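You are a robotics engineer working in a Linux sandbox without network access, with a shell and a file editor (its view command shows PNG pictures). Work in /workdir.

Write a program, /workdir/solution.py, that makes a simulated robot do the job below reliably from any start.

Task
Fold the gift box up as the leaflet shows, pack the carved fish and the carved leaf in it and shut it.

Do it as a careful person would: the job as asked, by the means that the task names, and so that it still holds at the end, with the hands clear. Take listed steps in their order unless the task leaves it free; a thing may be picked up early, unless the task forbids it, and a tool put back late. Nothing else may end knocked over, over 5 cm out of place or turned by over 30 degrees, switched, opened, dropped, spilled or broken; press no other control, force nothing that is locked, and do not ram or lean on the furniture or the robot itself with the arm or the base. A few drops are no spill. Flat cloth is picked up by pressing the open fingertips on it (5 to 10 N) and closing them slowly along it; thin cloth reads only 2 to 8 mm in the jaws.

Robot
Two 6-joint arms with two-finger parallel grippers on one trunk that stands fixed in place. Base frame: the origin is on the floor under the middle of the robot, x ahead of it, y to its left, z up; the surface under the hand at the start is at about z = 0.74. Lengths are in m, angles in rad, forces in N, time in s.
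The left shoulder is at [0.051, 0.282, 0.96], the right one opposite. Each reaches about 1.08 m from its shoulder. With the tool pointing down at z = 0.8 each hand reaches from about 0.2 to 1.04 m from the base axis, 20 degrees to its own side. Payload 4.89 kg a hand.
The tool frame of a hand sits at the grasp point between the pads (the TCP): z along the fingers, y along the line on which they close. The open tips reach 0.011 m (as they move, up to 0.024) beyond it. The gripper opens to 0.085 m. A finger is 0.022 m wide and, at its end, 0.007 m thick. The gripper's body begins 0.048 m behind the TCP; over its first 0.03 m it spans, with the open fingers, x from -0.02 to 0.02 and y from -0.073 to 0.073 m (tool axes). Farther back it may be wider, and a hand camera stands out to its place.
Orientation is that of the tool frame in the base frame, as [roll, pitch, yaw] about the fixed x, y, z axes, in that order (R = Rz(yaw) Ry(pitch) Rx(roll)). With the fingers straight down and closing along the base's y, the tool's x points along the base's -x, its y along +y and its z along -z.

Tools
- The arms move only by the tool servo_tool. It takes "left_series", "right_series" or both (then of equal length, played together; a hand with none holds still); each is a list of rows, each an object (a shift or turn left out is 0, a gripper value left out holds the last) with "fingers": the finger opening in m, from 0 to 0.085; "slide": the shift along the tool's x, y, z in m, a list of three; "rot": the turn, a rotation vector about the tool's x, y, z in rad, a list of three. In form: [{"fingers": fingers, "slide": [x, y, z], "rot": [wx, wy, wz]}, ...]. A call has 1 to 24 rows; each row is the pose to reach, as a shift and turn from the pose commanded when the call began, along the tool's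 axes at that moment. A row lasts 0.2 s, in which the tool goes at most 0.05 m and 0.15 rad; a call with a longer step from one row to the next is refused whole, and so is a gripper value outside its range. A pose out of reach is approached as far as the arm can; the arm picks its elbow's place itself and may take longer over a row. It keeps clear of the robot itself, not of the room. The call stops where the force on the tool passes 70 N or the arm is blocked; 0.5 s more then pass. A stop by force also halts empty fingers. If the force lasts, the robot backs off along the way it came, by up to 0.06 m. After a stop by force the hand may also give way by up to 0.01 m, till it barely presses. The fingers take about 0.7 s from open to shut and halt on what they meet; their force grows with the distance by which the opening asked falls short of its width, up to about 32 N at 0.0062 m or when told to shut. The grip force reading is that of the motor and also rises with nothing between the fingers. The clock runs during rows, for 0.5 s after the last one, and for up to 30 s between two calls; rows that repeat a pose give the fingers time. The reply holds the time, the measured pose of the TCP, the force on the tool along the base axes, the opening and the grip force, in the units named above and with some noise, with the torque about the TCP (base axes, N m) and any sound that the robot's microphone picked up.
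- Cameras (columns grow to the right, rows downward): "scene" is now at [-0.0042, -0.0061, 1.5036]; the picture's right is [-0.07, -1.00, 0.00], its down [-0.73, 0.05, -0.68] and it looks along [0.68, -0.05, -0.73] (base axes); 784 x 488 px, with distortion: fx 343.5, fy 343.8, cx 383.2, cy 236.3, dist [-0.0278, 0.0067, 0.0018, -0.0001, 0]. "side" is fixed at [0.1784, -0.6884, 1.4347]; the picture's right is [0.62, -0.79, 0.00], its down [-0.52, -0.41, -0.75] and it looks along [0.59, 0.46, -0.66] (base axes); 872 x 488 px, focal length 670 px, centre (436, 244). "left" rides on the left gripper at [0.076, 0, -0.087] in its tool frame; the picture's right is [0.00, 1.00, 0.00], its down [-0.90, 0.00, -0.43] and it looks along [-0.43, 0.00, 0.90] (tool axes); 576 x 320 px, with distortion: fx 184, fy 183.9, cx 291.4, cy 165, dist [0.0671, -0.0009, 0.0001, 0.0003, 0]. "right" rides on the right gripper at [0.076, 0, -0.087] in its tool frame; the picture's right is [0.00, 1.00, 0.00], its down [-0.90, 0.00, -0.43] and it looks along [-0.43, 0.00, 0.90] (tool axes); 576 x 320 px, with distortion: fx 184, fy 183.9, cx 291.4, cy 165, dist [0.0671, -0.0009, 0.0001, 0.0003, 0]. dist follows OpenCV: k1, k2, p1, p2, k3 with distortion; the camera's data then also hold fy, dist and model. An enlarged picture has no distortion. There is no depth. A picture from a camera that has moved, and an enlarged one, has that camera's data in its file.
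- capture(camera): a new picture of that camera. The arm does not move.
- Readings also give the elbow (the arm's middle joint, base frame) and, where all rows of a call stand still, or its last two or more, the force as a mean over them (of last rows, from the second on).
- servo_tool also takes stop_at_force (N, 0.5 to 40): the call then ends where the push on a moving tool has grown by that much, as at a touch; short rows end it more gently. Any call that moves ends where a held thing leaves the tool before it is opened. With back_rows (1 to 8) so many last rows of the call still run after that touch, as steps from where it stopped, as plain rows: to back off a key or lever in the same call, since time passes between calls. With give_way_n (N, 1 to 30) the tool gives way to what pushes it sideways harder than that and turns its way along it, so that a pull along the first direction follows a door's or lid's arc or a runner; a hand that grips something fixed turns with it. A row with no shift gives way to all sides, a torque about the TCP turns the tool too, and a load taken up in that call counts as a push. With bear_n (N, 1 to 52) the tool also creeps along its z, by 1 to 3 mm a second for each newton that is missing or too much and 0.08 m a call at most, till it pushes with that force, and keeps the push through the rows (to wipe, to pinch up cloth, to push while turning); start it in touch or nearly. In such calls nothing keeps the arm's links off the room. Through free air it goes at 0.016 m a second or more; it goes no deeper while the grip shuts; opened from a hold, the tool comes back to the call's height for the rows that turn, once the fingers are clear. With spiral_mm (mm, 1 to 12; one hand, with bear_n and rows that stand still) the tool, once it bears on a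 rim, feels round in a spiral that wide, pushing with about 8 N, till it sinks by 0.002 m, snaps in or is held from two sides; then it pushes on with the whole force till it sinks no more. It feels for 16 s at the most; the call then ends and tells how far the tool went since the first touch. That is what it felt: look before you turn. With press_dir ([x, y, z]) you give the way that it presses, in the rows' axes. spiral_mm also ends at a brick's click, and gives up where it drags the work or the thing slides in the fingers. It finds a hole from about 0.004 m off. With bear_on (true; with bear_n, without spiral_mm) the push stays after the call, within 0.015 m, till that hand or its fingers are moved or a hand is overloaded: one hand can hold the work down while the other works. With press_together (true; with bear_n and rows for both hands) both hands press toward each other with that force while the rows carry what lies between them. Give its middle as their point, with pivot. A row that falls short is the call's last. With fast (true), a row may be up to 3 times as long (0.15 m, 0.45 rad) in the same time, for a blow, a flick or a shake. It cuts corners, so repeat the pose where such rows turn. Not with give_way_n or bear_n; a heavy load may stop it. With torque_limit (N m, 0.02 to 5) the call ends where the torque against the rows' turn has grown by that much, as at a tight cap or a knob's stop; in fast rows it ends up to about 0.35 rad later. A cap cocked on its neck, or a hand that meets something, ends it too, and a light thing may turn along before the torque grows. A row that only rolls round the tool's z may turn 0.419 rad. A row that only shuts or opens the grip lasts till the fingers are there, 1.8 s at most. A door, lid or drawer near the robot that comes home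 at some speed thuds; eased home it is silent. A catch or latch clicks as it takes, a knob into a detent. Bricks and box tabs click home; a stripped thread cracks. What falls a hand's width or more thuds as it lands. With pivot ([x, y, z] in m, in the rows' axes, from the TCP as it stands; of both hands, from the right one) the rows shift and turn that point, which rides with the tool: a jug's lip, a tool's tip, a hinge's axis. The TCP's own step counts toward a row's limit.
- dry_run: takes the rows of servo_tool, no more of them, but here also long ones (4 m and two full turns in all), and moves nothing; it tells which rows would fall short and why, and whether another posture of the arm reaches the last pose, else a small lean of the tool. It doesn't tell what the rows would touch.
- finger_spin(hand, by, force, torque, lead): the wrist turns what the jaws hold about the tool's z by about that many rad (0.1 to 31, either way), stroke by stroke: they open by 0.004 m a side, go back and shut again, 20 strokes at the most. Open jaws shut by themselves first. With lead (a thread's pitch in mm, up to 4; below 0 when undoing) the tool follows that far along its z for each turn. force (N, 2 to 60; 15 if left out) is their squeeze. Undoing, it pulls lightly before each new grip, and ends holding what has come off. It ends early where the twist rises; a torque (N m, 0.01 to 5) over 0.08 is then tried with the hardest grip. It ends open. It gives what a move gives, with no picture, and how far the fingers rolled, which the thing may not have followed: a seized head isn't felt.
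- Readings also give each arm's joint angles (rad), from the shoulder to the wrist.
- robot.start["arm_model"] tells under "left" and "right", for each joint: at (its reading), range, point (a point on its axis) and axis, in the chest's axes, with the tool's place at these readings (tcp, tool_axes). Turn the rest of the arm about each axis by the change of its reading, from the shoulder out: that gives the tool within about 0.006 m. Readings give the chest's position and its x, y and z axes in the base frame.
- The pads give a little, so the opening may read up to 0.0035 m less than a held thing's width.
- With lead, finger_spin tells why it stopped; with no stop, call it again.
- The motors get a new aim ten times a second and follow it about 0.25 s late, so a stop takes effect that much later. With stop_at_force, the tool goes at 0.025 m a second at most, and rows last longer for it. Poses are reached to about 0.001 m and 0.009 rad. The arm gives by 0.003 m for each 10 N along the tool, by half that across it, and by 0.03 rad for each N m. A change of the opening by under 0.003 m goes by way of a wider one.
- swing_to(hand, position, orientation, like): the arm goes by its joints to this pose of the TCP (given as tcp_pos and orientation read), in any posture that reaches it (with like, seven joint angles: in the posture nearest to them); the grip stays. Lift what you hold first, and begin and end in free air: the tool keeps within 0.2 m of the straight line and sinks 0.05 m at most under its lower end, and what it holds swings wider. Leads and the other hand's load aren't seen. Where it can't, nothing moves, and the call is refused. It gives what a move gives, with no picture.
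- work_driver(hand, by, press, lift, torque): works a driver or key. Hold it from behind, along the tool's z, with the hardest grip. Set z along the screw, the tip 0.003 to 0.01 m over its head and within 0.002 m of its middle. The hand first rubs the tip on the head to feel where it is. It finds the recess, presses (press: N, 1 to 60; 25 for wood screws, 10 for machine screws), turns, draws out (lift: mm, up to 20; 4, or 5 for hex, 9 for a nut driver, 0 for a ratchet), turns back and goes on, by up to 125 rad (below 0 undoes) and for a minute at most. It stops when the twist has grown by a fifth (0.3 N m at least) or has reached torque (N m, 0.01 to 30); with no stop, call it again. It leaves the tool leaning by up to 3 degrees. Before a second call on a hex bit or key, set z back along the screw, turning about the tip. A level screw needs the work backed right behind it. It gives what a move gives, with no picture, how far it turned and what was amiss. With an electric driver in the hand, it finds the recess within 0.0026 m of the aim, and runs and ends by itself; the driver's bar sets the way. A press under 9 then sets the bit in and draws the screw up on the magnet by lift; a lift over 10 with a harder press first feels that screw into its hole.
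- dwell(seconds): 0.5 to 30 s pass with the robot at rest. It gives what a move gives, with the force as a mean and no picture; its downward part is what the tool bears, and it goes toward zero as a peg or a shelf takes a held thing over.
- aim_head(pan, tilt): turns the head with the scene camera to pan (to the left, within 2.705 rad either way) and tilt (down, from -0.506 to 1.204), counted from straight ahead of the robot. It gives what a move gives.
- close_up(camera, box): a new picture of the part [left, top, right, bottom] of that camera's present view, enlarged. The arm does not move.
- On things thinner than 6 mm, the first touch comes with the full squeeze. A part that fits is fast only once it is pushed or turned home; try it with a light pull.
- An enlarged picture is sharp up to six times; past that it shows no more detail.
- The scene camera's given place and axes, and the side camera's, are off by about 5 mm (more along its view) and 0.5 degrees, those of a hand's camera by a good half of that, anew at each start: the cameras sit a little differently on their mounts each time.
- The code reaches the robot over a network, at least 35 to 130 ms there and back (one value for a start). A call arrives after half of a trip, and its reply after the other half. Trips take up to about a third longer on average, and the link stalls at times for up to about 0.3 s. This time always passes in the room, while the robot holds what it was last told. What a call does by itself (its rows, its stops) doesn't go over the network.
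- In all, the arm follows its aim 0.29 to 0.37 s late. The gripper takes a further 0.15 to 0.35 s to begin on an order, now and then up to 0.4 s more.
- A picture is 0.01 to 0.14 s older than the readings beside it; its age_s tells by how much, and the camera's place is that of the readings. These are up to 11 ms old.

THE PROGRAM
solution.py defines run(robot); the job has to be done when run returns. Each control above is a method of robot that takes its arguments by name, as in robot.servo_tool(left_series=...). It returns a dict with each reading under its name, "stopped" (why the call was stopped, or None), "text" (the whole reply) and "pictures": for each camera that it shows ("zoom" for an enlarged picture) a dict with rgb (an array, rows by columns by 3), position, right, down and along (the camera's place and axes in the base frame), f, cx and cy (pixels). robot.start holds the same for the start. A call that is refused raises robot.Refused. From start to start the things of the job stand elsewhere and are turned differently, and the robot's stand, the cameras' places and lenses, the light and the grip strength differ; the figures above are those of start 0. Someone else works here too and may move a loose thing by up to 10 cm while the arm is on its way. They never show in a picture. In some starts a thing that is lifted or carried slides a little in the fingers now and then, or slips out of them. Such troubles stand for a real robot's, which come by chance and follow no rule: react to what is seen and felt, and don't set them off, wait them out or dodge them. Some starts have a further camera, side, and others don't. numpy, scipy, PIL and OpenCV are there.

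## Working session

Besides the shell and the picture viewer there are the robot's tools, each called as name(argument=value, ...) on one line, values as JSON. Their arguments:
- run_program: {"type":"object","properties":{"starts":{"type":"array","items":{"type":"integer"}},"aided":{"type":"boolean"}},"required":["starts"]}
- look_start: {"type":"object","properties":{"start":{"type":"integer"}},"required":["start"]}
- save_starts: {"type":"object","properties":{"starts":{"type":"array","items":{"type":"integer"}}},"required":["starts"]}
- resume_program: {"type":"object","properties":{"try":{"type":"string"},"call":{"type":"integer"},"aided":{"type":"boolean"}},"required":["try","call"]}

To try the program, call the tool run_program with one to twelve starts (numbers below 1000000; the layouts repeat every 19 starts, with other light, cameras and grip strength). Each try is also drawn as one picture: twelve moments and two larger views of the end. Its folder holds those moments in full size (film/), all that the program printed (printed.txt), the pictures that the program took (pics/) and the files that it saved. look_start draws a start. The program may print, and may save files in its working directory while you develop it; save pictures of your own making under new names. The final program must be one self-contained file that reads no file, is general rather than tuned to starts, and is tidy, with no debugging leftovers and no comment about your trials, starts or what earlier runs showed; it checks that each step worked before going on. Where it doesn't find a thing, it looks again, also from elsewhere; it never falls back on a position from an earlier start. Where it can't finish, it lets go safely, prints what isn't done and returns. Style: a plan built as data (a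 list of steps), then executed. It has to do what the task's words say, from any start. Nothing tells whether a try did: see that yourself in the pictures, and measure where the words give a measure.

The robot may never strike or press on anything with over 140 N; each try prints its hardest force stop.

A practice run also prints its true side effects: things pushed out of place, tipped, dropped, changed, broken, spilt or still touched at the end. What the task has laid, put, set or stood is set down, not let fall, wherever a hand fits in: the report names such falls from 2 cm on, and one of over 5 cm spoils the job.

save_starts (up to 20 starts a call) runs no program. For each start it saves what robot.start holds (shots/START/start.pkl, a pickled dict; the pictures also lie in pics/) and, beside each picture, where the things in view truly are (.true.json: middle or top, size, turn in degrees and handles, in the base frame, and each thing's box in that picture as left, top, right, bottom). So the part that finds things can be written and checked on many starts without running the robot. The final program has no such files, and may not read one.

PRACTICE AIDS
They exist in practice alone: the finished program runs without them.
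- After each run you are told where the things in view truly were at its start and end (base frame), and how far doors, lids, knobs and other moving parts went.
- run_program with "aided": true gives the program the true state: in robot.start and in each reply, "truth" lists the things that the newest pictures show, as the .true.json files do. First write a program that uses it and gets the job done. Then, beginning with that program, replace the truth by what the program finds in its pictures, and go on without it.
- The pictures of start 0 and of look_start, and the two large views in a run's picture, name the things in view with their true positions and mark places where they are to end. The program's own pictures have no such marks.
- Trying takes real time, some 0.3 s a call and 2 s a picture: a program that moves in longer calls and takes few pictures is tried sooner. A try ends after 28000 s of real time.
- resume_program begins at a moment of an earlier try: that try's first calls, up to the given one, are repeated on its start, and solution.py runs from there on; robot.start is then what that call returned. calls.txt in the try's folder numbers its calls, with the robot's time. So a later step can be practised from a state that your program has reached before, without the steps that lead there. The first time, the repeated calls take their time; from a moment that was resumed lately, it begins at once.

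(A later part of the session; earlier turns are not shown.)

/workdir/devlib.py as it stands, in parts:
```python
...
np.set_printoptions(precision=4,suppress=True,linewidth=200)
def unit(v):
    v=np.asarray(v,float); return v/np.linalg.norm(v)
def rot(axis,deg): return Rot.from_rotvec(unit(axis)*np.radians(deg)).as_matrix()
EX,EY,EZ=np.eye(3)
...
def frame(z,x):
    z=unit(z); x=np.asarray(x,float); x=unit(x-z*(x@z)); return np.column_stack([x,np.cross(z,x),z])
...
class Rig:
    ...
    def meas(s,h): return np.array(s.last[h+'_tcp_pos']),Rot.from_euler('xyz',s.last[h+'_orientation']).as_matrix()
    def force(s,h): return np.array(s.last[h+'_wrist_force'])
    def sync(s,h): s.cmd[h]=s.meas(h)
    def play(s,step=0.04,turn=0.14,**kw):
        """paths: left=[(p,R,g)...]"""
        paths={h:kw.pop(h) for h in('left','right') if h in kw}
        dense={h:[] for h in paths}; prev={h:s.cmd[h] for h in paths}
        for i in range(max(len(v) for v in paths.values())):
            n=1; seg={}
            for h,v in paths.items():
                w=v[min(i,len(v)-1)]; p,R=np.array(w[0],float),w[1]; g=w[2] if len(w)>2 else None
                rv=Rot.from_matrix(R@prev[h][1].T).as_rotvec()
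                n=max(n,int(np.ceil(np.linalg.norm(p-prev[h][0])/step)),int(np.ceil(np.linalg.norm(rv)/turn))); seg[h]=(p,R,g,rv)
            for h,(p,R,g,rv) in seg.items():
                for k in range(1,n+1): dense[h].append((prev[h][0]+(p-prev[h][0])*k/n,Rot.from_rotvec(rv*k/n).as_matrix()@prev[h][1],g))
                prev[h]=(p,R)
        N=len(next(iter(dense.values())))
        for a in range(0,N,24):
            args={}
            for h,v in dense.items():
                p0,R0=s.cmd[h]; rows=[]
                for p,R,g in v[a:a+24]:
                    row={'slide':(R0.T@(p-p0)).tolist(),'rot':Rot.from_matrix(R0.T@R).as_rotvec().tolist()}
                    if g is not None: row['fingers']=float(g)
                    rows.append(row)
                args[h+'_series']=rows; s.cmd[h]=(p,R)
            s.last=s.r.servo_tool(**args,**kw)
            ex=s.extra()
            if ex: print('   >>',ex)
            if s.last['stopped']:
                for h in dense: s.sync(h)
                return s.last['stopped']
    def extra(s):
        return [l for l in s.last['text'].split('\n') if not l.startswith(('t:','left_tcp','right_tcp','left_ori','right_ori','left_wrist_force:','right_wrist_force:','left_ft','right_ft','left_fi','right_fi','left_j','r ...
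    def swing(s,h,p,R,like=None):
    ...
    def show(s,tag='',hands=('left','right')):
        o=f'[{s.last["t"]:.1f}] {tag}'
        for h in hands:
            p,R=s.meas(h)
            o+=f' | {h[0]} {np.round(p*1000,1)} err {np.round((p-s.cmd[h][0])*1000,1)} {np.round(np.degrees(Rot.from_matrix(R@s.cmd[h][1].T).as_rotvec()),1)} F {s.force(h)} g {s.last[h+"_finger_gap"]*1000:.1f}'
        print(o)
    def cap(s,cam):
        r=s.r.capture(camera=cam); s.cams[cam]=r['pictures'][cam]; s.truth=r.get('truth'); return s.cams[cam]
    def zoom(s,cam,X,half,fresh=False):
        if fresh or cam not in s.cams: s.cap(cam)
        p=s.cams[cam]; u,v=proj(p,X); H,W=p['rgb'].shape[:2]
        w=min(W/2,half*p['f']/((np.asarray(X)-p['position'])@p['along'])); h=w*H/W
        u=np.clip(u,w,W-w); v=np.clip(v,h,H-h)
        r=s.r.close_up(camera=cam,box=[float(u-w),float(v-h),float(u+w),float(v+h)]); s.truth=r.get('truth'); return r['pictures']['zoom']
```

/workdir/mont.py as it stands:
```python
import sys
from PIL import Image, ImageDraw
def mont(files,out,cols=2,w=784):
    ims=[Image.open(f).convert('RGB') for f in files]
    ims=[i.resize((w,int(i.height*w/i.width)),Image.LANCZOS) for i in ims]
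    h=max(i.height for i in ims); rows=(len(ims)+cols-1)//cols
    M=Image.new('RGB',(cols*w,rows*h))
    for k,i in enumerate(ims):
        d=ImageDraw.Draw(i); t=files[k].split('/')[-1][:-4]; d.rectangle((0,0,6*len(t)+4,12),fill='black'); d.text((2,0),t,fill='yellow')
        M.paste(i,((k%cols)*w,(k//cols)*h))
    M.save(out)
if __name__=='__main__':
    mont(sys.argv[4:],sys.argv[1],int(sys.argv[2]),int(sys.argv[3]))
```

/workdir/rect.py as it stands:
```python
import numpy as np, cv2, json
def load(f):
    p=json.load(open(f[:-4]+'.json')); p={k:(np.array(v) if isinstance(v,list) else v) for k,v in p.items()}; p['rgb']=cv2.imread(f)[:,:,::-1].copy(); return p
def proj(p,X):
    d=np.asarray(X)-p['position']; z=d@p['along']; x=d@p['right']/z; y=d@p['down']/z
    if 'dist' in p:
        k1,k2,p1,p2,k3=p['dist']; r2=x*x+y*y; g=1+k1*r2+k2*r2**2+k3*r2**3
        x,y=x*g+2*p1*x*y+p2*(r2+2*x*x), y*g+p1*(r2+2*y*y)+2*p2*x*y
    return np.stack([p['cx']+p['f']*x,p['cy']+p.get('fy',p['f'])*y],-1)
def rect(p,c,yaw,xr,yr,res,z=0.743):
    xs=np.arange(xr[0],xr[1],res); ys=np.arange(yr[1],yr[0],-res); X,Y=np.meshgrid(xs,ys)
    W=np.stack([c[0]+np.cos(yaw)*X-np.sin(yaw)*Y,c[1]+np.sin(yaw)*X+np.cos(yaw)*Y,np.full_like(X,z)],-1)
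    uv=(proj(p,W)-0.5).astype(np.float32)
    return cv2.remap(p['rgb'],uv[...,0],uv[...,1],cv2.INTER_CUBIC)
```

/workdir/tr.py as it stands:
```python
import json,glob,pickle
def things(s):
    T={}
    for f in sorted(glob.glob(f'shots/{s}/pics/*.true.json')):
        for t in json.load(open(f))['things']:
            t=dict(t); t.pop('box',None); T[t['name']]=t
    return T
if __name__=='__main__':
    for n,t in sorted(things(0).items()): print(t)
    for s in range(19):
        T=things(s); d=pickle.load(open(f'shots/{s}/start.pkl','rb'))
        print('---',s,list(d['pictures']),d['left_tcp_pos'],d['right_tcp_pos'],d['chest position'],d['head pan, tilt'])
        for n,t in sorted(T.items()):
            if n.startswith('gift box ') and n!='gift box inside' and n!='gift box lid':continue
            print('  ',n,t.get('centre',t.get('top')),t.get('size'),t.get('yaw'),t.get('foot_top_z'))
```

run_program(starts=[13], aided=true)

```text
start 13: the program ran to its end; ended at 22 s after 21 calls; force stops 0; side effects: none; picture: runs/003_start13/film.png
truly, at the start (base frame, m): gift box middle [0.581, -0.143, 0.741], turned -110.0 degrees; carved fish middle [0.552, 0.091, 0.758], turned -51.0 degrees; gift box inside top [0.582, -0.144, 0.743], turned -110.0 degrees; carved leaf middle [0.617, 0.145, 0.758], turned -51.0 degrees; gift box right lid wing middle [0.712, -0.297, 0.741], turned to 0.0 degrees (shut 90.0, open 0.0); gift box right back ear middle [0.626, -0.276, 0.741], turned to 0.0 degrees (shut 90.0, open 0.0); gift box lid middle [0.743, -0.203, 0.741], turned to -0.0 degrees (shut 90.0, open 0.0); gift box back wall middle [0.664, -0.174, 0.741], turned to -0.0 degrees (shut 90.0, open 0.0); gift box lid flap middle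 [0.818, -0.23, 0.741], turned to 0.0 degrees (shut 90.0, open 0.0); gift box right side middle [0.543, -0.246, 0.741], turned to 0.0 degrees (shut 90.0, open 0.0); gift box left lid wing middle [0.78, -0.111, 0.741], turned to 0.0 degrees (shut 90.0, open 0.0); orange t-shirt middle [0.791, 0.327, 0.783], its own corners (two of the hem, then the upper outer ends) [[0.8, 0.233, 0.744], [0.774, 0.337, 0.742], [0.919, 0.247, 0.752], [0.725, 0.263, 0.741]], the middle of its top edge [0.824, 0.437, 0.744], 12% lying open; box leaflet middle [0.886, -0.507, 0.873], turned -77.0 degrees; gift box left back ear middle [0.701, -0.072, 0.741], turned to 0.0 degrees (shut 90.0, open 0.0); duster middle [0.586, 0.349, 0.758], its own corners [[0.647, 0.412, 0.741], [0.688, 0.293, 0.753], [0.46, 0.288, 0.741], [0.544, 0.456, 0.741]], 34% lying open; gift box right front ear middle [0.457, -0.214, 0.741], turned to -0.0 degrees (shut 90.0, open 0.0)
truly, at the end (base frame, m): gift box middle [0.581, -0.143, 0.741], turned -110.0 degrees; carved fish middle [0.552, 0.091, 0.758], turned -51.0 degrees; gift box inside top [0.582, -0.144, 0.743], turned -110.0 degrees; carved leaf middle [0.617, 0.145, 0.758], turned -51.0 degrees; gift box back wall middle [0.664, -0.174, 0.741], turned to -0.0 degrees (shut 90.0, open 0.0); gift box left side middle [0.618, -0.041, 0.741], turned to 0.0 degrees (shut 90.0, open 0.0); gift box left back ear middle [0.701, -0.072, 0.741], turned to 0.0 degrees (shut 90.0, open 0.0); gift box front wall middle [0.497, -0.112, 0.741], turned to -0.0 degrees (shut 90.0, open 0.0); gift box left front ear middle [0.532, -0.009, 0.741], turned to -0.0 degrees (shut 90.0, open 0.0); gift box right side middle [0.543, -0.246, 0.741], turned to 0.0 degrees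 (shut 90.0, open 0.0); gift box wall top middle [0.473, -0.103, 0.741], turned to -0.0 degrees (shut 90.0, open 0.0); gift box lid middle [0.743, -0.203, 0.741], turned to -0.0 degrees (shut 90.0, open 0.0); gift box right back ear middle [0.626, -0.276, 0.741], turned to 0.0 degrees (shut 90.0, open 0.0); gift box left lid wing middle [0.78, -0.111, 0.741], turned to 0.0 degrees (shut 90.0, open 0.0); gift box inner wall middle [0.449, -0.094, 0.741], turned to -0.0 degrees (shut 90.0, open 0.0); gift box right front ear middle [0.457, -0.214, 0.741], turned to -0.0 degrees (shut 90.0, open 0.0)
truly, parts that move: gift box right lid wing turns from 90 (shut) to 0 (open) degrees: 0 at the start, 0 to 0 on the way, 0 at the end; gift box right back ear turns from 90 (shut) to 0 (open) degrees: 0 at the start, 0 to 0 on the way, 0 at the end; gift box lid turns from 90 (shut) to 0 (open) degrees: -0 at the start, -0 to -0 on the way, -0 at the end; gift box back wall turns from 90 (shut) to 0 (open) degrees: -0 at the start, -0 to -0 on the way, -0 at the end; gift box lid flap turns from 90 (shut) to 0 (open) degrees: 0 at the start, 0 to 0 on the way, 0 at the end; gift box right side turns from 90 (shut) to 0 (open) degrees: 0 at the start, 0 to 0 on the way, 0 at the end; gift box left lid wing turns from 90 (shut) to 0 (open) degrees: 0 at the start, 0 to 0 on the way, 0 at the end; gift box left back ear turns from 90 (shut) to 0 (open) degrees: 0 at the start, 0 to 0 on the way, 0 at the end
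tcp_pos: [0.5996, 0.3497, 1.0012]
left_orientation: [-3.142, 0.0, -3.142]
left_wrist_force: [0.6, 0.1, 0.4]
left_ft_torque: [0.02, 0.01, -0.02]
left_finger_gap: 0.0852
left_finger_force: 0.1
left_joint angles: [-0.119, 0.141, 0.0, 1.787, 1.929, 1.571, -0.119]
left_elbow: [0.123, 0.4185, 1.3802]
right_tcp_pos: [0.7891, -0.2202, 0.8822]
right_orientation: [3.14, -0.447, 2.794]
right_wrist_force: [0.7, -0.4, -0.2]
right_ft_torque: [0.01, -0.01, 0.01]
right_finger_gap: 0.0852
right_finger_force: 0.0
right_joint angles: [0.037, 0.981, 0.0, 0.731, 1.295, 1.407, 0.349]
right_elbow: [0.4121, -0.4012, 1.1957]
left joints allow a turn about the tool's z of: [2.793, -3.142]
right joints allow a turn about the tool's z of: [2.618, -3.316]
chest position: [-0.0001, 0.0, 0.96]
chest axes: [[1.0, 0.0, 0.0], [0.0, 1.0, 0.0], [0.0, 0.0, 1.0]]
head pan, tilt: [0.07, 0.93]
   >> ["left joints allow a turn about the tool's z of: [0.873, -5.061]", "right joints allow a turn about the tool's z of: [2.793, -3.316]"]
[9.1]  | l [ 619.8  218.4 1031.7] err [-0.2 -0.4  0.5] [-0.2 -0.3  0.4] F [0.6 0.  1. ] g 85.2 | r [ 620.2 -120.   951. ] err [0.2 0.  1. ] [ 0.2 -0.1  0.1] F [-0.2  0.4  0. ] g 85.2
   >> ['left_mean force: [0.16, -0.06, 0.04]', 'right_mean force: [0.29, 0.07, 0.11]', "right joints allow a turn about the tool's z of: [4.363, -1.745]"]
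[13.3]  | l [ 619.7  218.6 1031.7] err [-0.3 -0.2  0.5] [-0.2 -0.1  0.4] F [-0.3  0.3  0.8] g 85.2 | r [ 620.4 -120.2  949.9] err [ 0.4 -0.2 -0.1] [0.1 0.1 0.1] F [-0.3  0.3  0.1] g 85.2
   >> ['left_mean force: [-0.11, -0.06, -0.16]', 'right_mean force: [0.0, 0.07, -0.07]', "right joints allow a turn about the tool's z of: [4.363, -1.745]"]
[15.9]  | l [ 619.7  218.6 1031.7] err [-0.3 -0.2  0.5] [-0.2 -0.1  0.4] F [ 0.1 -0.4  0.3] g 85.2 | r [ 620.5 -120.2  950. ] err [ 0.5 -0.2  0. ] [0.1 0.1 0.1] F [-0.5  0.3  0.4] g 40.0
   >> ['left_mean force: [0.08, 0.0, -0.16]', 'right_mean force: [0.08, -0.07, 0.0]', "right joints allow a turn about the tool's z of: [4.363, -1.745]"]
[18.5]  | l [ 619.7  218.6 1031.7] err [-0.3 -0.2  0.5] [-0.2 -0.1  0.4] F [ 0.6  0.3 -0.4] g 85.2 | r [ 620.5 -120.2  950. ] err [ 0.5 -0.2  0. ] [0.1 0.1 0.1] F [ 0.3  0.2 -0.8] g 0.0
   >> ["right joints allow a turn about the tool's z of: [2.793, -3.316]"]
[21.7]  | l [ 619.7  218.6 1031.7] err [-0.3 -0.2  0.5] [-0.2 -0.1  0.4] F [-0.6  0.   0.9] g 85.2 | r [ 619.9 -120.1  950.3] err [-0.1 -0.1  0.3] [-0.1 -0.1 -0. ] F [ 0.7  0.7 -1.1] g 0.0
32.43577432632446
```

```bash
cd /workdir; ls runs runs/003*/pics | grep -v json
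```

```text
runs:
002_start13
003_start13

runs/003_start13/pics:
000_left.png
000_right.png
000_scene.png
000_side.png
002_right.png
003_zoom.png
005_right.png
006_zoom.png
009_right.png
010_zoom.png
012_left.png
013_zoom.png
016_zoom.png
018_zoom.png
021_zoom.png
022_zoom.png
024_zoom.png
```

```bash
cd /workdir; head -c 1800 runs/003_start13/printed.txt; python3 mont.py pics/a.png 2 900 runs/003_start13/pics/0{13,16,18,21,22,24}_zoom.png
cat > r1.py <<'E'
from rect import *
out=[]
for f,yr in (('003',(-0.18,0.0)),('006',(-0.04,0.14)),('010',(0.10,0.28))):
    p=load(f'runs/003_start13/pics/{f}_zoom.png')
    im=rect(p,[0.581,-0.1433],np.radians(-110.2),(-0.15,0.15),yr,0.00033333)
    im=np.ascontiguousarray(im[:,:,::-1])
    for x in range(-140,141,20):
        u=int((x+150)*3); cv2.line(im,(u,0),(u,8),(0,0,255)); cv2.putText(im,str(x),(u-12,20),0,0.35,(0,255,255))
    for y in range(int(yr[0]*1000),int(yr[1]*1000)+1,20):
        v=int((yr[1]*1000-y)*3); cv2.line(im,(0,v),(8,v),(0,0,255)); cv2.putText(im,str(y),(10,v+4),0,0.35,(0,255,255))
    out.append(im[:540])
cv2.imwrite('pics/b.png',np.vstack(out[::-1]))
E
python3 r1.py
```

```text
   >> ["left joints allow a turn about the tool's z of: [2.793, -3.142]", "right joints allow a turn about the tool's z of: [2.443, -3.491]"]
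[2.1]  | l [ 599.5  349.7 1001.3] err [-0.5 -0.3  1.3] [-0.1 -0.1 -0. ] F [ 0.9 -0.2 -0.1] g 85.2 | r [ 534.6 -126.2  882. ] err [-0.5  0.1  0.2] [-0.1 -0.3  0.1] F [-0.4  0.5  0. ] g 85.2
dict_keys(['stopped', 'text', 't', 'left_tcp_pos', 'left_orientation', 'left_wrist_force', 'left_ft_torque', 'left_finger_gap', 'left_finger_force', 'left_joint angles', 'left_elbow', 'right_tcp_pos', 'right_orientation', 'right_wrist_force', 'right_ft_torque', 'right_finger_gap', 'right_finger_force', 'right_joint angles', 'right_elbow', "left joints allow a turn about the tool's z of", "right joints allow a turn about the tool's z of", 'chest position', 'chest axes', 'head pan, tilt', 'truth', 'pictures']) [] 2.326831102371216
   >> ["left joints allow a turn about the tool's z of: [2.793, -3.142]", "right joints allow a turn about the tool's z of: [2.618, -3.491]"]
[3.8]  | l [ 599.5  349.8 1001.3] err [-0.5 -0.2  1.3] [ 0. -0. -0.] F [ 0.5 -0.5 -0.7] g 85.2 | r [ 657.4 -171.5  881.1] err [ 0.2 -0.7 -0.7] [ 0.  -0.1  0. ] F [-0.7 -0.4 -0.1] g 85.2
dict_keys(['stopped', 'text', 't', 'left_tcp_pos', 'left_orientation', 'left_wrist_force', 'left_ft_torque', 'left_finger_gap', 'left_finger_force', 'left_joint angles', 'left_elbow', 'right_tcp_pos', 'right_orientation', 'right_wrist_force', 'right_ft_torque', 'right_finger_gap', 'right_finger_force', 'right_joint angles', 'right_elbow', "left joints allow a turn about the tool's z of", "right joints allow a turn about the tool's z of", 'chest position', 'chest axes', 'head pan, tilt', 'truth', 'pictures']) [] 5.62787389755249
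   >> ["left joints allow a turn about the tool's z of: [2.793, -3.142]"
```

View /workdir/pics/a.png

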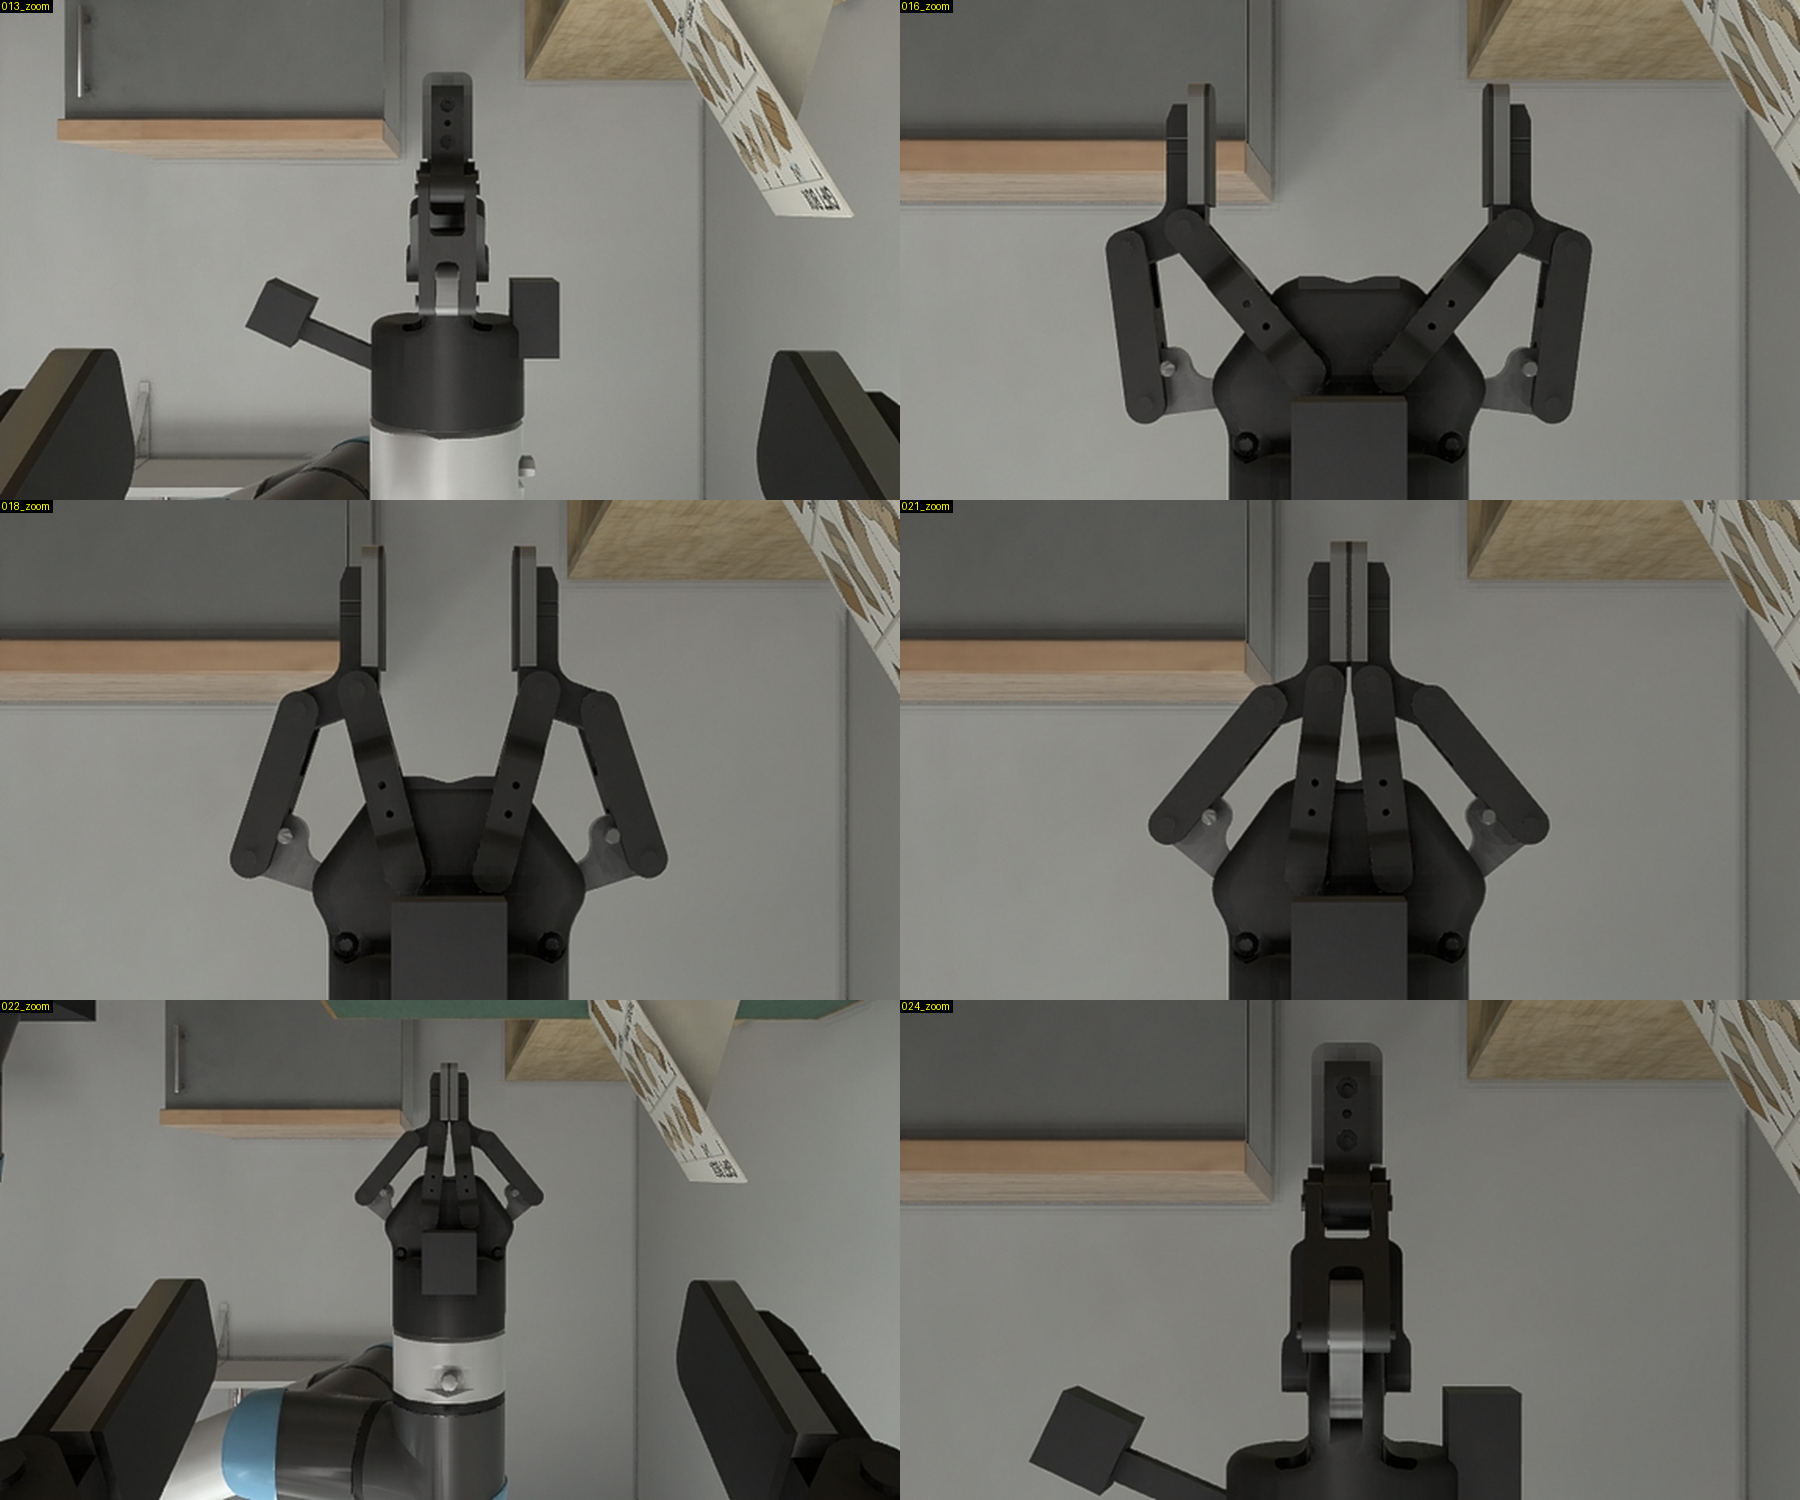

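View /workdir/pics/b.png

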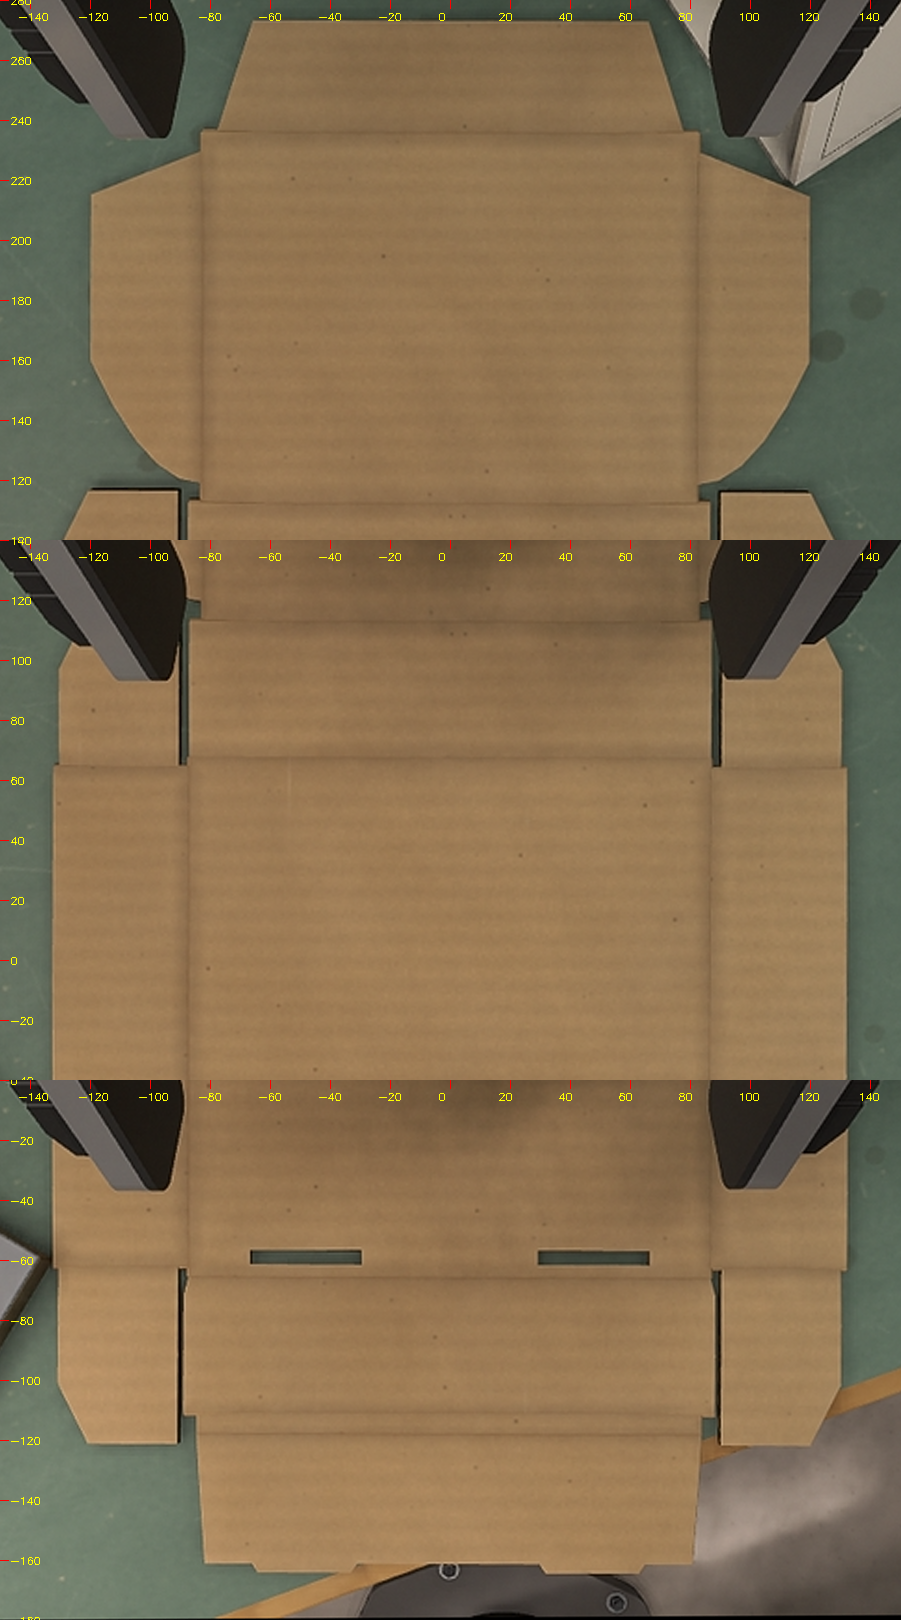

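```bash
cd /workdir
sed -i "s/'chest','head'))\]/'chest','head','left joints','right joints'))]/" devlib.py
cat >> devlib.py <<'E'
TIP=0.024
def angles(g,cam='scene'):
    g.cap(cam)
    T={t['name']:t for t in g.truth}
    b=T.get('gift box',{})
    print('   T',b.get('centre'),b.get('yaw'),b.get('tilt'),{n[9:]:t['now'] for n,t in T.items() if abs(t.get('now',0))>0.5}, 'n',len(T))
    return T
E
cat > e2.py <<'E'
def run(robot):
    g=Rig(robot)
    T={t['name']:t for t in robot.start['truth']}
    c=np.array(T['gift box']['centre']); c[2]=0.74; B=rot(EZ,T['gift box']['yaw'])
    W=lambda x,y,z: c+B@np.array([x,y,z])/1000
    RL=B@rot(EY,-25)@frame(-EZ,-EX); RR=B@frame(-EZ,EX)
    L=lambda x,y,z:(W(x,y,z)-RL@np.array([0.011,0,TIP]),RL,0)
    Rr=lambda x,y,z:(W(x,y,z)-RR@np.array([-0.011,0,TIP]),RR,0)
    g.play(left=[L(-30,0,100),L(-30,0,10)],right=[Rr(138,0,100),Rr(138,0,8)]); g.show()
    print(g.play(right=[Rr(138,0,-5)],stop_at_force=2,step=0.001)); g.show('table')
    zt=g.meas('right')[0][2]-TIP; print('table',zt)
    print(g.play(left=[L(-30,0,-5)],stop_at_force=8,step=0.001)); g.show('hold')
    g.play(right=[Rr(138,0,0.8)]*3); g.show()
    print(g.play(right=[Rr(128,0,0.8)],stop_at_force=2,step=0.001)); g.show('edge')
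    p=B.T@(g.meas('right')[0]+RR@np.array([-0.011,0,TIP])-c)*1000; print(p)
    r=p[0]-86.5+0.0
    angles(g)
    for a0,a1 in((0,10),(10,30),(30,50)):
        g.play(right=[Rr(86.5+r*np.cos(a)+1.5*np.sin(a),0,0.8+r*np.sin(a)) for a in np.radians(list(np.linspace(a0,a1,6)[1:])+[a1]*3)]); g.show(f'arc {a1}')
        angles(g,'side')
        g.zoom('scene',W(80,0,20),0.12)
    g.play(right=[Rr(150,0,50)]); g.show()
    angles(g,'side')
    robot.dwell(seconds=10); angles(g,'side')
E
cat devlib.py e2.py > solution.py
```

```text
(no output)
```

run_program(starts=[18], aided=true)

```text
start 18: the program ran to its end; ended at 34 s after 19 calls; force stops 0; side effects: gift box is still touched; picture: runs/004_start18/film.png
truly, at the start (base frame, m): gift box middle [0.725, 0.017, 0.741], turned -83.0 degrees; carved fish middle [0.627, 0.278, 0.758], turned -104.0 degrees; gift box inside top [0.726, 0.018, 0.743], turned -83.0 degrees; carved leaf middle [0.709, 0.258, 0.758], turned -104.0 degrees; order board middle [0.668, 0.267, 0.744], turned -104.0 degrees; duster middle [0.686, 0.499, 0.758], its own corners [[0.747, 0.561, 0.741], [0.788, 0.443, 0.753], [0.56, 0.438, 0.741], [0.644, 0.606, 0.741]], 34% lying open; gift box left side middle [0.711, 0.126, 0.741], turned to 0.0 degrees (shut 90.0, open 0.0); gift box right front ear middle [0.647, -0.102, 0.741], turned to -0.0 degrees (shut 90.0, open 0.0); orange t-shirt middle [0.891, 0.477, 0.783], its own corners (two of the hem, then the upper outer ends) [[0.9, 0.383, 0.744], [0.874, 0.487, 0.742], [1.019, 0.397, 0.752], [0.825, 0.412, 0.741]], the middle of its top edge [0.924, 0.587, 0.744], 12% lying open; gift box left front ear middle [0.62, 0.114, 0.741], turned to -0.0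 degrees (shut 90.0, open 0.0); gift box inner wall middle [0.585, 0.0, 0.741], turned to 0.0 degrees (shut 90.0, open 0.0); gift box wall top middle [0.61, 0.003, 0.741], turned to -0.0 degrees (shut 90.0, open 0.0); gift box left back ear middle [0.799, 0.136, 0.741], turned to 0.0 degrees (shut 90.0, open 0.0); gift box front wall middle [0.636, 0.006, 0.741], turned to -0.0 degrees (shut 90.0, open 0.0); gift box right side middle [0.738, -0.091, 0.741], turned to 0.0 degrees (shut 90.0, open 0.0); gift box left lid wing middle [0.887, 0.137, 0.741], turned to 0.0 degrees (shut 90.0, open 0.0)
truly, at the end (base frame, m): gift box middle [0.725, 0.019, 0.741], turned -83.0 degrees; carved fish middle [0.627, 0.278, 0.758], turned -104.0 degrees; gift box inside top [0.726, 0.02, 0.743], turned -83.0 degrees; carved leaf middle [0.709, 0.258, 0.758], turned -104.0 degrees; gift box left side middle [0.711, 0.128, 0.742], turned to 0.0 degrees (shut 90.0, open 0.0); gift box right side middle [0.738, -0.089, 0.741], turned to -0.0 degrees (shut 90.0, open 0.0); gift box front wall middle [0.636, 0.008, 0.741], turned to -0.0 degrees (shut 90.0, open 0.0); gift box back wall middle [0.813, 0.031, 0.741], turned to 0.0 degrees (shut 90.0, open 0.0); gift box wall top middle [0.61, 0.005, 0.741], turned to 0.0 degrees (shut 90.0, open 0.0); gift box left back ear middle [0.799, 0.139, 0.742], turned to 0.0 degrees (shut 90.0, open 0.0); gift box left front ear middle [0.62, 0.116, 0.742], turned to -0.0 degrees (shut 90.0, open 0.0); gift box right back ear middle [0.826, -0.078, 0.742], turned to 0.0 degrees (shut 90.0, open 0.0); gift box right front ear middle [0.647, -0.1, 0.742], turned to 0.0 degrees (shut 90.0, open 0.0); gift box inner wall middle [0.585, 0.002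, 0.741], turned to 0.0 degrees (shut 90.0, open 0.0); gift box lid middle [0.897, 0.041, 0.741], turned to 0.0 degrees (shut 90.0, open 0.0); gift box left lid wing middle [0.887, 0.139, 0.742], turned to 0.0 degrees (shut 90.0, open 0.0)
truly, parts that move: gift box left side turns from 90 (shut) to 0 (open) degrees: 0 at the start, 0 to 0 on the way, 0 at the end; gift box right front ear turns from 90 (shut) to 0 (open) degrees: -0 at the start, -0 to -0 on the way, 0 at the end; gift box left front ear turns from 90 (shut) to 0 (open) degrees: -0 at the start, -0 to -0 on the way, -0 at the end; gift box inner wall turns from 90 (shut) to 0 (open) degrees: 0 at the start, 0 to 0 on the way, 0 at the end; gift box wall top turns from 90 (shut) to 0 (open) degrees: -0 at the start, -0 to -0 on the way, 0 at the end; gift box left back ear turns from 90 (shut) to 0 (open) degrees: 0 at the start, 0 to 0 on the way, 0 at the end; gift box front wall turns from 90 (shut) to 0 (open) degrees: -0 at the start, -0 to -0 on the way, -0 at the end; gift box right side turns from 90 (shut) to 0 (open) degrees: 0 at the start, 0 to 0 on the way, -0 at the end
): the force on the tool changed by as much as was asked; the commanded pose now lies on the row's line, as far along as the tool got"]
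stopped in row 14 (left hand): the force on the tool changed by as much as was asked; the commanded pose now lies on the row's line, as far along as the tool got
[10.2] hold | l [720.9  46.8 769.2] err [0. 0. 0.] [0. 0. 0.] F [-1.   0.4  1.9] g 0.4 | r [ 743.4 -130.   764. ] err [0.  0.  0.1] [-0.1 -0.  -0. ] F [-0.5  0.6  0.3] g 0.0
   >> ['left_mean force: [0.01, -0.07, 1.08]', 'right_mean force: [-0.03, -0.16, 0.0]']
[11.6]  | l [720.9  46.8 769.2] err [0. 0. 0.] [0. 0. 0.] F [0.3 0.4 0.9] g 0.4 | r [ 743.4 -131.1  764.9] err [ 0.2 -0.2  0.1] [-0.2 -0.2 -0.1] F [-0.6  0.2  1. ] g 0.0
   >> ["stopped in row 10 (right hand): the force on the tool changed by as much as was asked; the commanded pose now lies on the row's line, as far along as the tool got"]
stopped in row 10 (right hand): the force on the tool changed by as much as was asked; the commanded pose now lies on the row's line, as far along as the tool got
[14.4] edge | l [720.8  47.  769.3] err [-0.1  0.2  0.1] [0. 0. 0.] F [ 0.2 -1.   0.5] g 0.4 | r [ 742.4 -122.6  765. ] err [0. 0. 0.] [0. 0. 0.] F [-0.6  0.2 -0.3] g 0.0
[129.68     0.2573   1.    ]
   T [0.725, 0.019, 0.741] -83.0 0 {} n 16
   >> ['left_mean force: [0.08, 0.1, 0.18]', 'right_mean force: [0.18, 0.02, 0.02]']
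[16.8] arc 10 | l [720.9  46.9 769.3] err [0.  0.1 0.1] [0. 0. 0.] F [-0.7 -0.2  0. ] g 0.4 | r [ 742.  -122.5  772.3] err [-0.1 -0.3  0. ] [ 0.2  0.4 -0.1] F [-1.7  1.1  1. ] g 0.0
   T [0.725, 0.019, 0.741] -83.0 0 {} n 16
   >> ['left_mean force: [-0.14, 0.0, 0.26]', 'right_mean force: [-0.08, -0.07, 0.2]']
[19.3] arc 30 | l [720.9  46.9 769.3] err [0.  0.1 0.1] [0. 0. 0.] F [0.7 0.5 0. ] g 0.4 | r [ 740.9 -117.9  786.1] err [-0.6 -0.3 -0.3] [ 0.2  0.4 -0.1] F [ 0.1  0.3 -0.3] g 0.0
   T [0.725, 0.019, 0.741] -83.0 0 {} n 16
   >> ['left_mean force: [0.26, 0.24, -0.1]', 'right_mean force: [-0.15, -0.09, 0.14]']
[21.9] arc 50 | l [720.9  46.9 769.3] err [0.  0.1 0.1] [0. 0. 0.] F [ 0.1 -0.4  0.2] g 0.4 | r [ 740.5 -108.1  798.1] err [0.1 0.4 0.2] [ 0.2  0.4 -0.1] F [-1.   0.9 -0.8] g 0.0
   T [0.725, 0.019, 0.741] -83.0 0 {} n 16
[23.0]  | l [720.8  47.1 769.4] err [-0.1  0.3  0.2] [0. 0. 0.] F [0.3 0.1 0.7] g 0.4 | r [ 744.8 -143.3  813.8] err [ 0.2 -0.5 -0.2] [ 0.4  0.4 -0. ] F [-0.8 -0.3  0. ] g 0.0
   T [0.725, 0.019, 0.741] -83.0 0 {} n 16
   T [0.725, 0.019, 0.741] -83.0 0 {} n 16
```

```bash
cd /workdir; head -n 6 runs/004_start18/printed.txt | cut -c1-250; ls runs/004_start18/pics/*.png | xargs -n1 basename | tr '\n' ' '; python3 mont.py pics/a.png 2 700 $(ls runs/004_start18/pics/*_zoom.png | head -1) $(ls runs/004_start18/pics/*_scene.png | tail -1)
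```

```text
[4.0]  | l [721.1  46.8 776.5] err [-0.2 -0.1  0.1] [-0.1  0.1 -0. ] F [ 0.   0.1 -0.2] g 0.4 | r [ 743.4 -130.1  772.1] err [0.2 0.8 0.1] [-0.2 -0.2  0. ] F [ 0.  -0.5  0. ] g 0.0
   >> ["stopped in row 12 (right hand): the force on the tool changed by as much as was asked; the commanded pose now lies on the row's line, as far along as the tool got"]
stopped in row 12 (right hand): the force on the tool changed by as much as was asked; the commanded pose now lies on the row's line, as far along as the tool got
[6.9] table | l [721.1  46.8 776.7] err [-0.2 -0.1  0.3] [-0.1  0.1 -0. ] F [-0.5 -0.3 -1.1] g 0.4 | r [ 743.4 -130.   763.9] err [0. 0. 0.] [0. 0. 0.] F [-0.1 -0.1  0.4] g 0.0
table 0.7399
   >> ["stopped in row 14 (left hand): the force on the tool changed by as much as was asked; the commanded pose now lies on the row's line, as far along as the tool got"]
000_left.png 000_right.png 000_scene.png 000_side.png 008_scene.png 010_side.png 011_zoom.png 013_side.png 014_zoom.png 017_side.png 018_zoom.png 020_side.png 023_side.png 
```

View /workdir/pics/a.png

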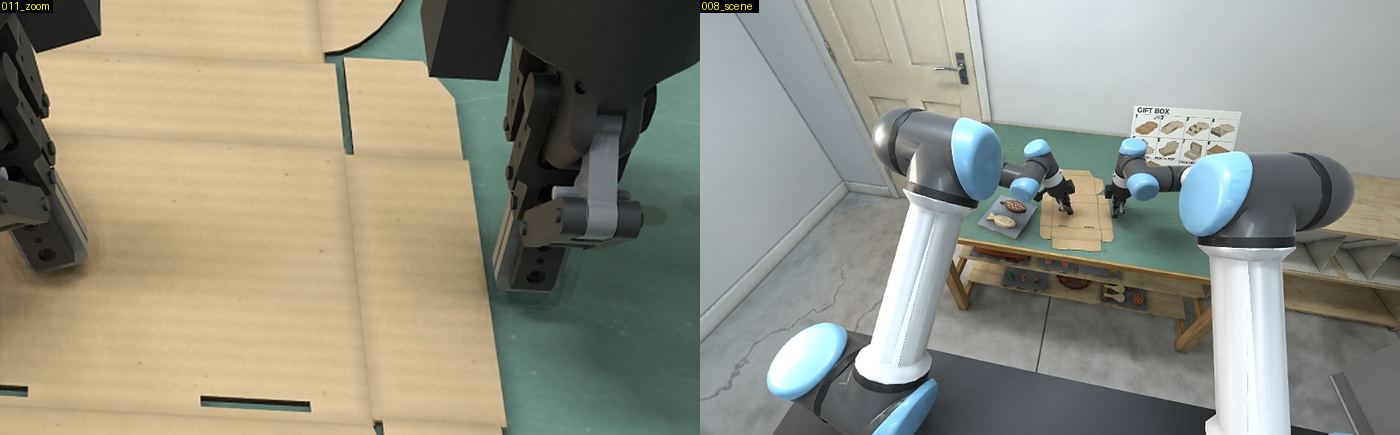

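```bash
cd /workdir; python3 - <<'E'
s=open('devlib.py').read()
s=s.replace("def unit(v):","_log=open('log.txt','w')\ndef print(*a):\n    _log.write(' '.join(map(str,a))+'\\n'); _log.flush()\ndef unit(v):",1)
s=s.replace("if ex: print('   >>',ex)","if ex: print('   >>',[e[:90] for e in ex])")
s=s.replace("'left joints','right joints'","'left joints','right joints','left_mean','right_mean'")
s=s.replace("def force(s,h): return np.array(s.last[h+'_wrist_force'])","def force(s,h): return np.array(s.last.get(h+'_mean force',s.last[h+'_wrist_force']))")
open('devlib.py','w').write(s)
E
cat > e2.py <<'E'
def run(robot):
    g=Rig(robot)
    T={t['name']:t for t in robot.start['truth']}
    c=np.array(T['gift box']['centre']); c[2]=0.74; B=rot(EZ,T['gift box']['yaw'])
    W=lambda x,y,z: c+B@np.array([x,y,z])/1000
    RL=B@rot(EY,-25)@frame(-EZ,-EX); RR=B@frame(-EZ,EX)
    L=lambda x,y,z:(W(x,y,z)-RL@np.array([0.011,0,TIP]),RL,0)
    Rr=lambda x,y,z:(W(x,y,z)-RR@np.array([-0.011,0,TIP]),RR,0)
    g.play(left=[L(-40,0,100),L(-40,0,10)],right=[Rr(138,0,100),Rr(138,0,8)]); g.show()
    g.play(left=[L(-40,0,-2)]*4,right=[Rr(138,0,0.8)]*4,step=0.003); g.show('hold')
    for x in (132,131,130):
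        g.play(right=[Rr(x,0,0.8)]*4,step=0.002); g.show(f'edge {x}')
    r=130-86.5
    for a0,a1 in((0,5),(5,10),(10,20),(20,30),(30,50)):
        g.play(right=[Rr(86.5+r*np.cos(a)+1.5*np.sin(a),0,0.8+r*np.sin(a)) for a in np.radians(list(np.linspace(a0,a1,6)[1:])+[a1]*3)]); g.show(f'arc {a1}')
        angles(g,'side')
    g.zoom('scene',W(80,0,20),0.12)
    g.play(right=[Rr(150,0,50)]); g.show()
    angles(g,'side')
    robot.dwell(seconds=10); angles(g,'side')
    g.play(right=[Rr(150,0,4),Rr(125,0,4)]); g.show()
    for a in (60,75,90,110,130,150):
        h=22
        g.play(right=[Rr(125,0,5),Rr(86.5+h/np.tan(np.radians(a))+1.5/np.sin(np.radians(a)),0,1.5+h)]*1+[Rr(86.5+h/np.tan(np.radians(a))+1.5/np.sin(np.radians(a)),0,1.5+h)]*4,step=0.008); g.show(f'push {a}')
        angles(g,'side')
        g.play(right=[Rr(140,0,23)],step=0.02)
        angles(g,'side')
    robot.dwell(seconds=10); angles(g,'side')
    robot.dwell(seconds=30); angles(g,'side')
E
cat devlib.py e2.py > solution.py
```

```text
(no output)
```

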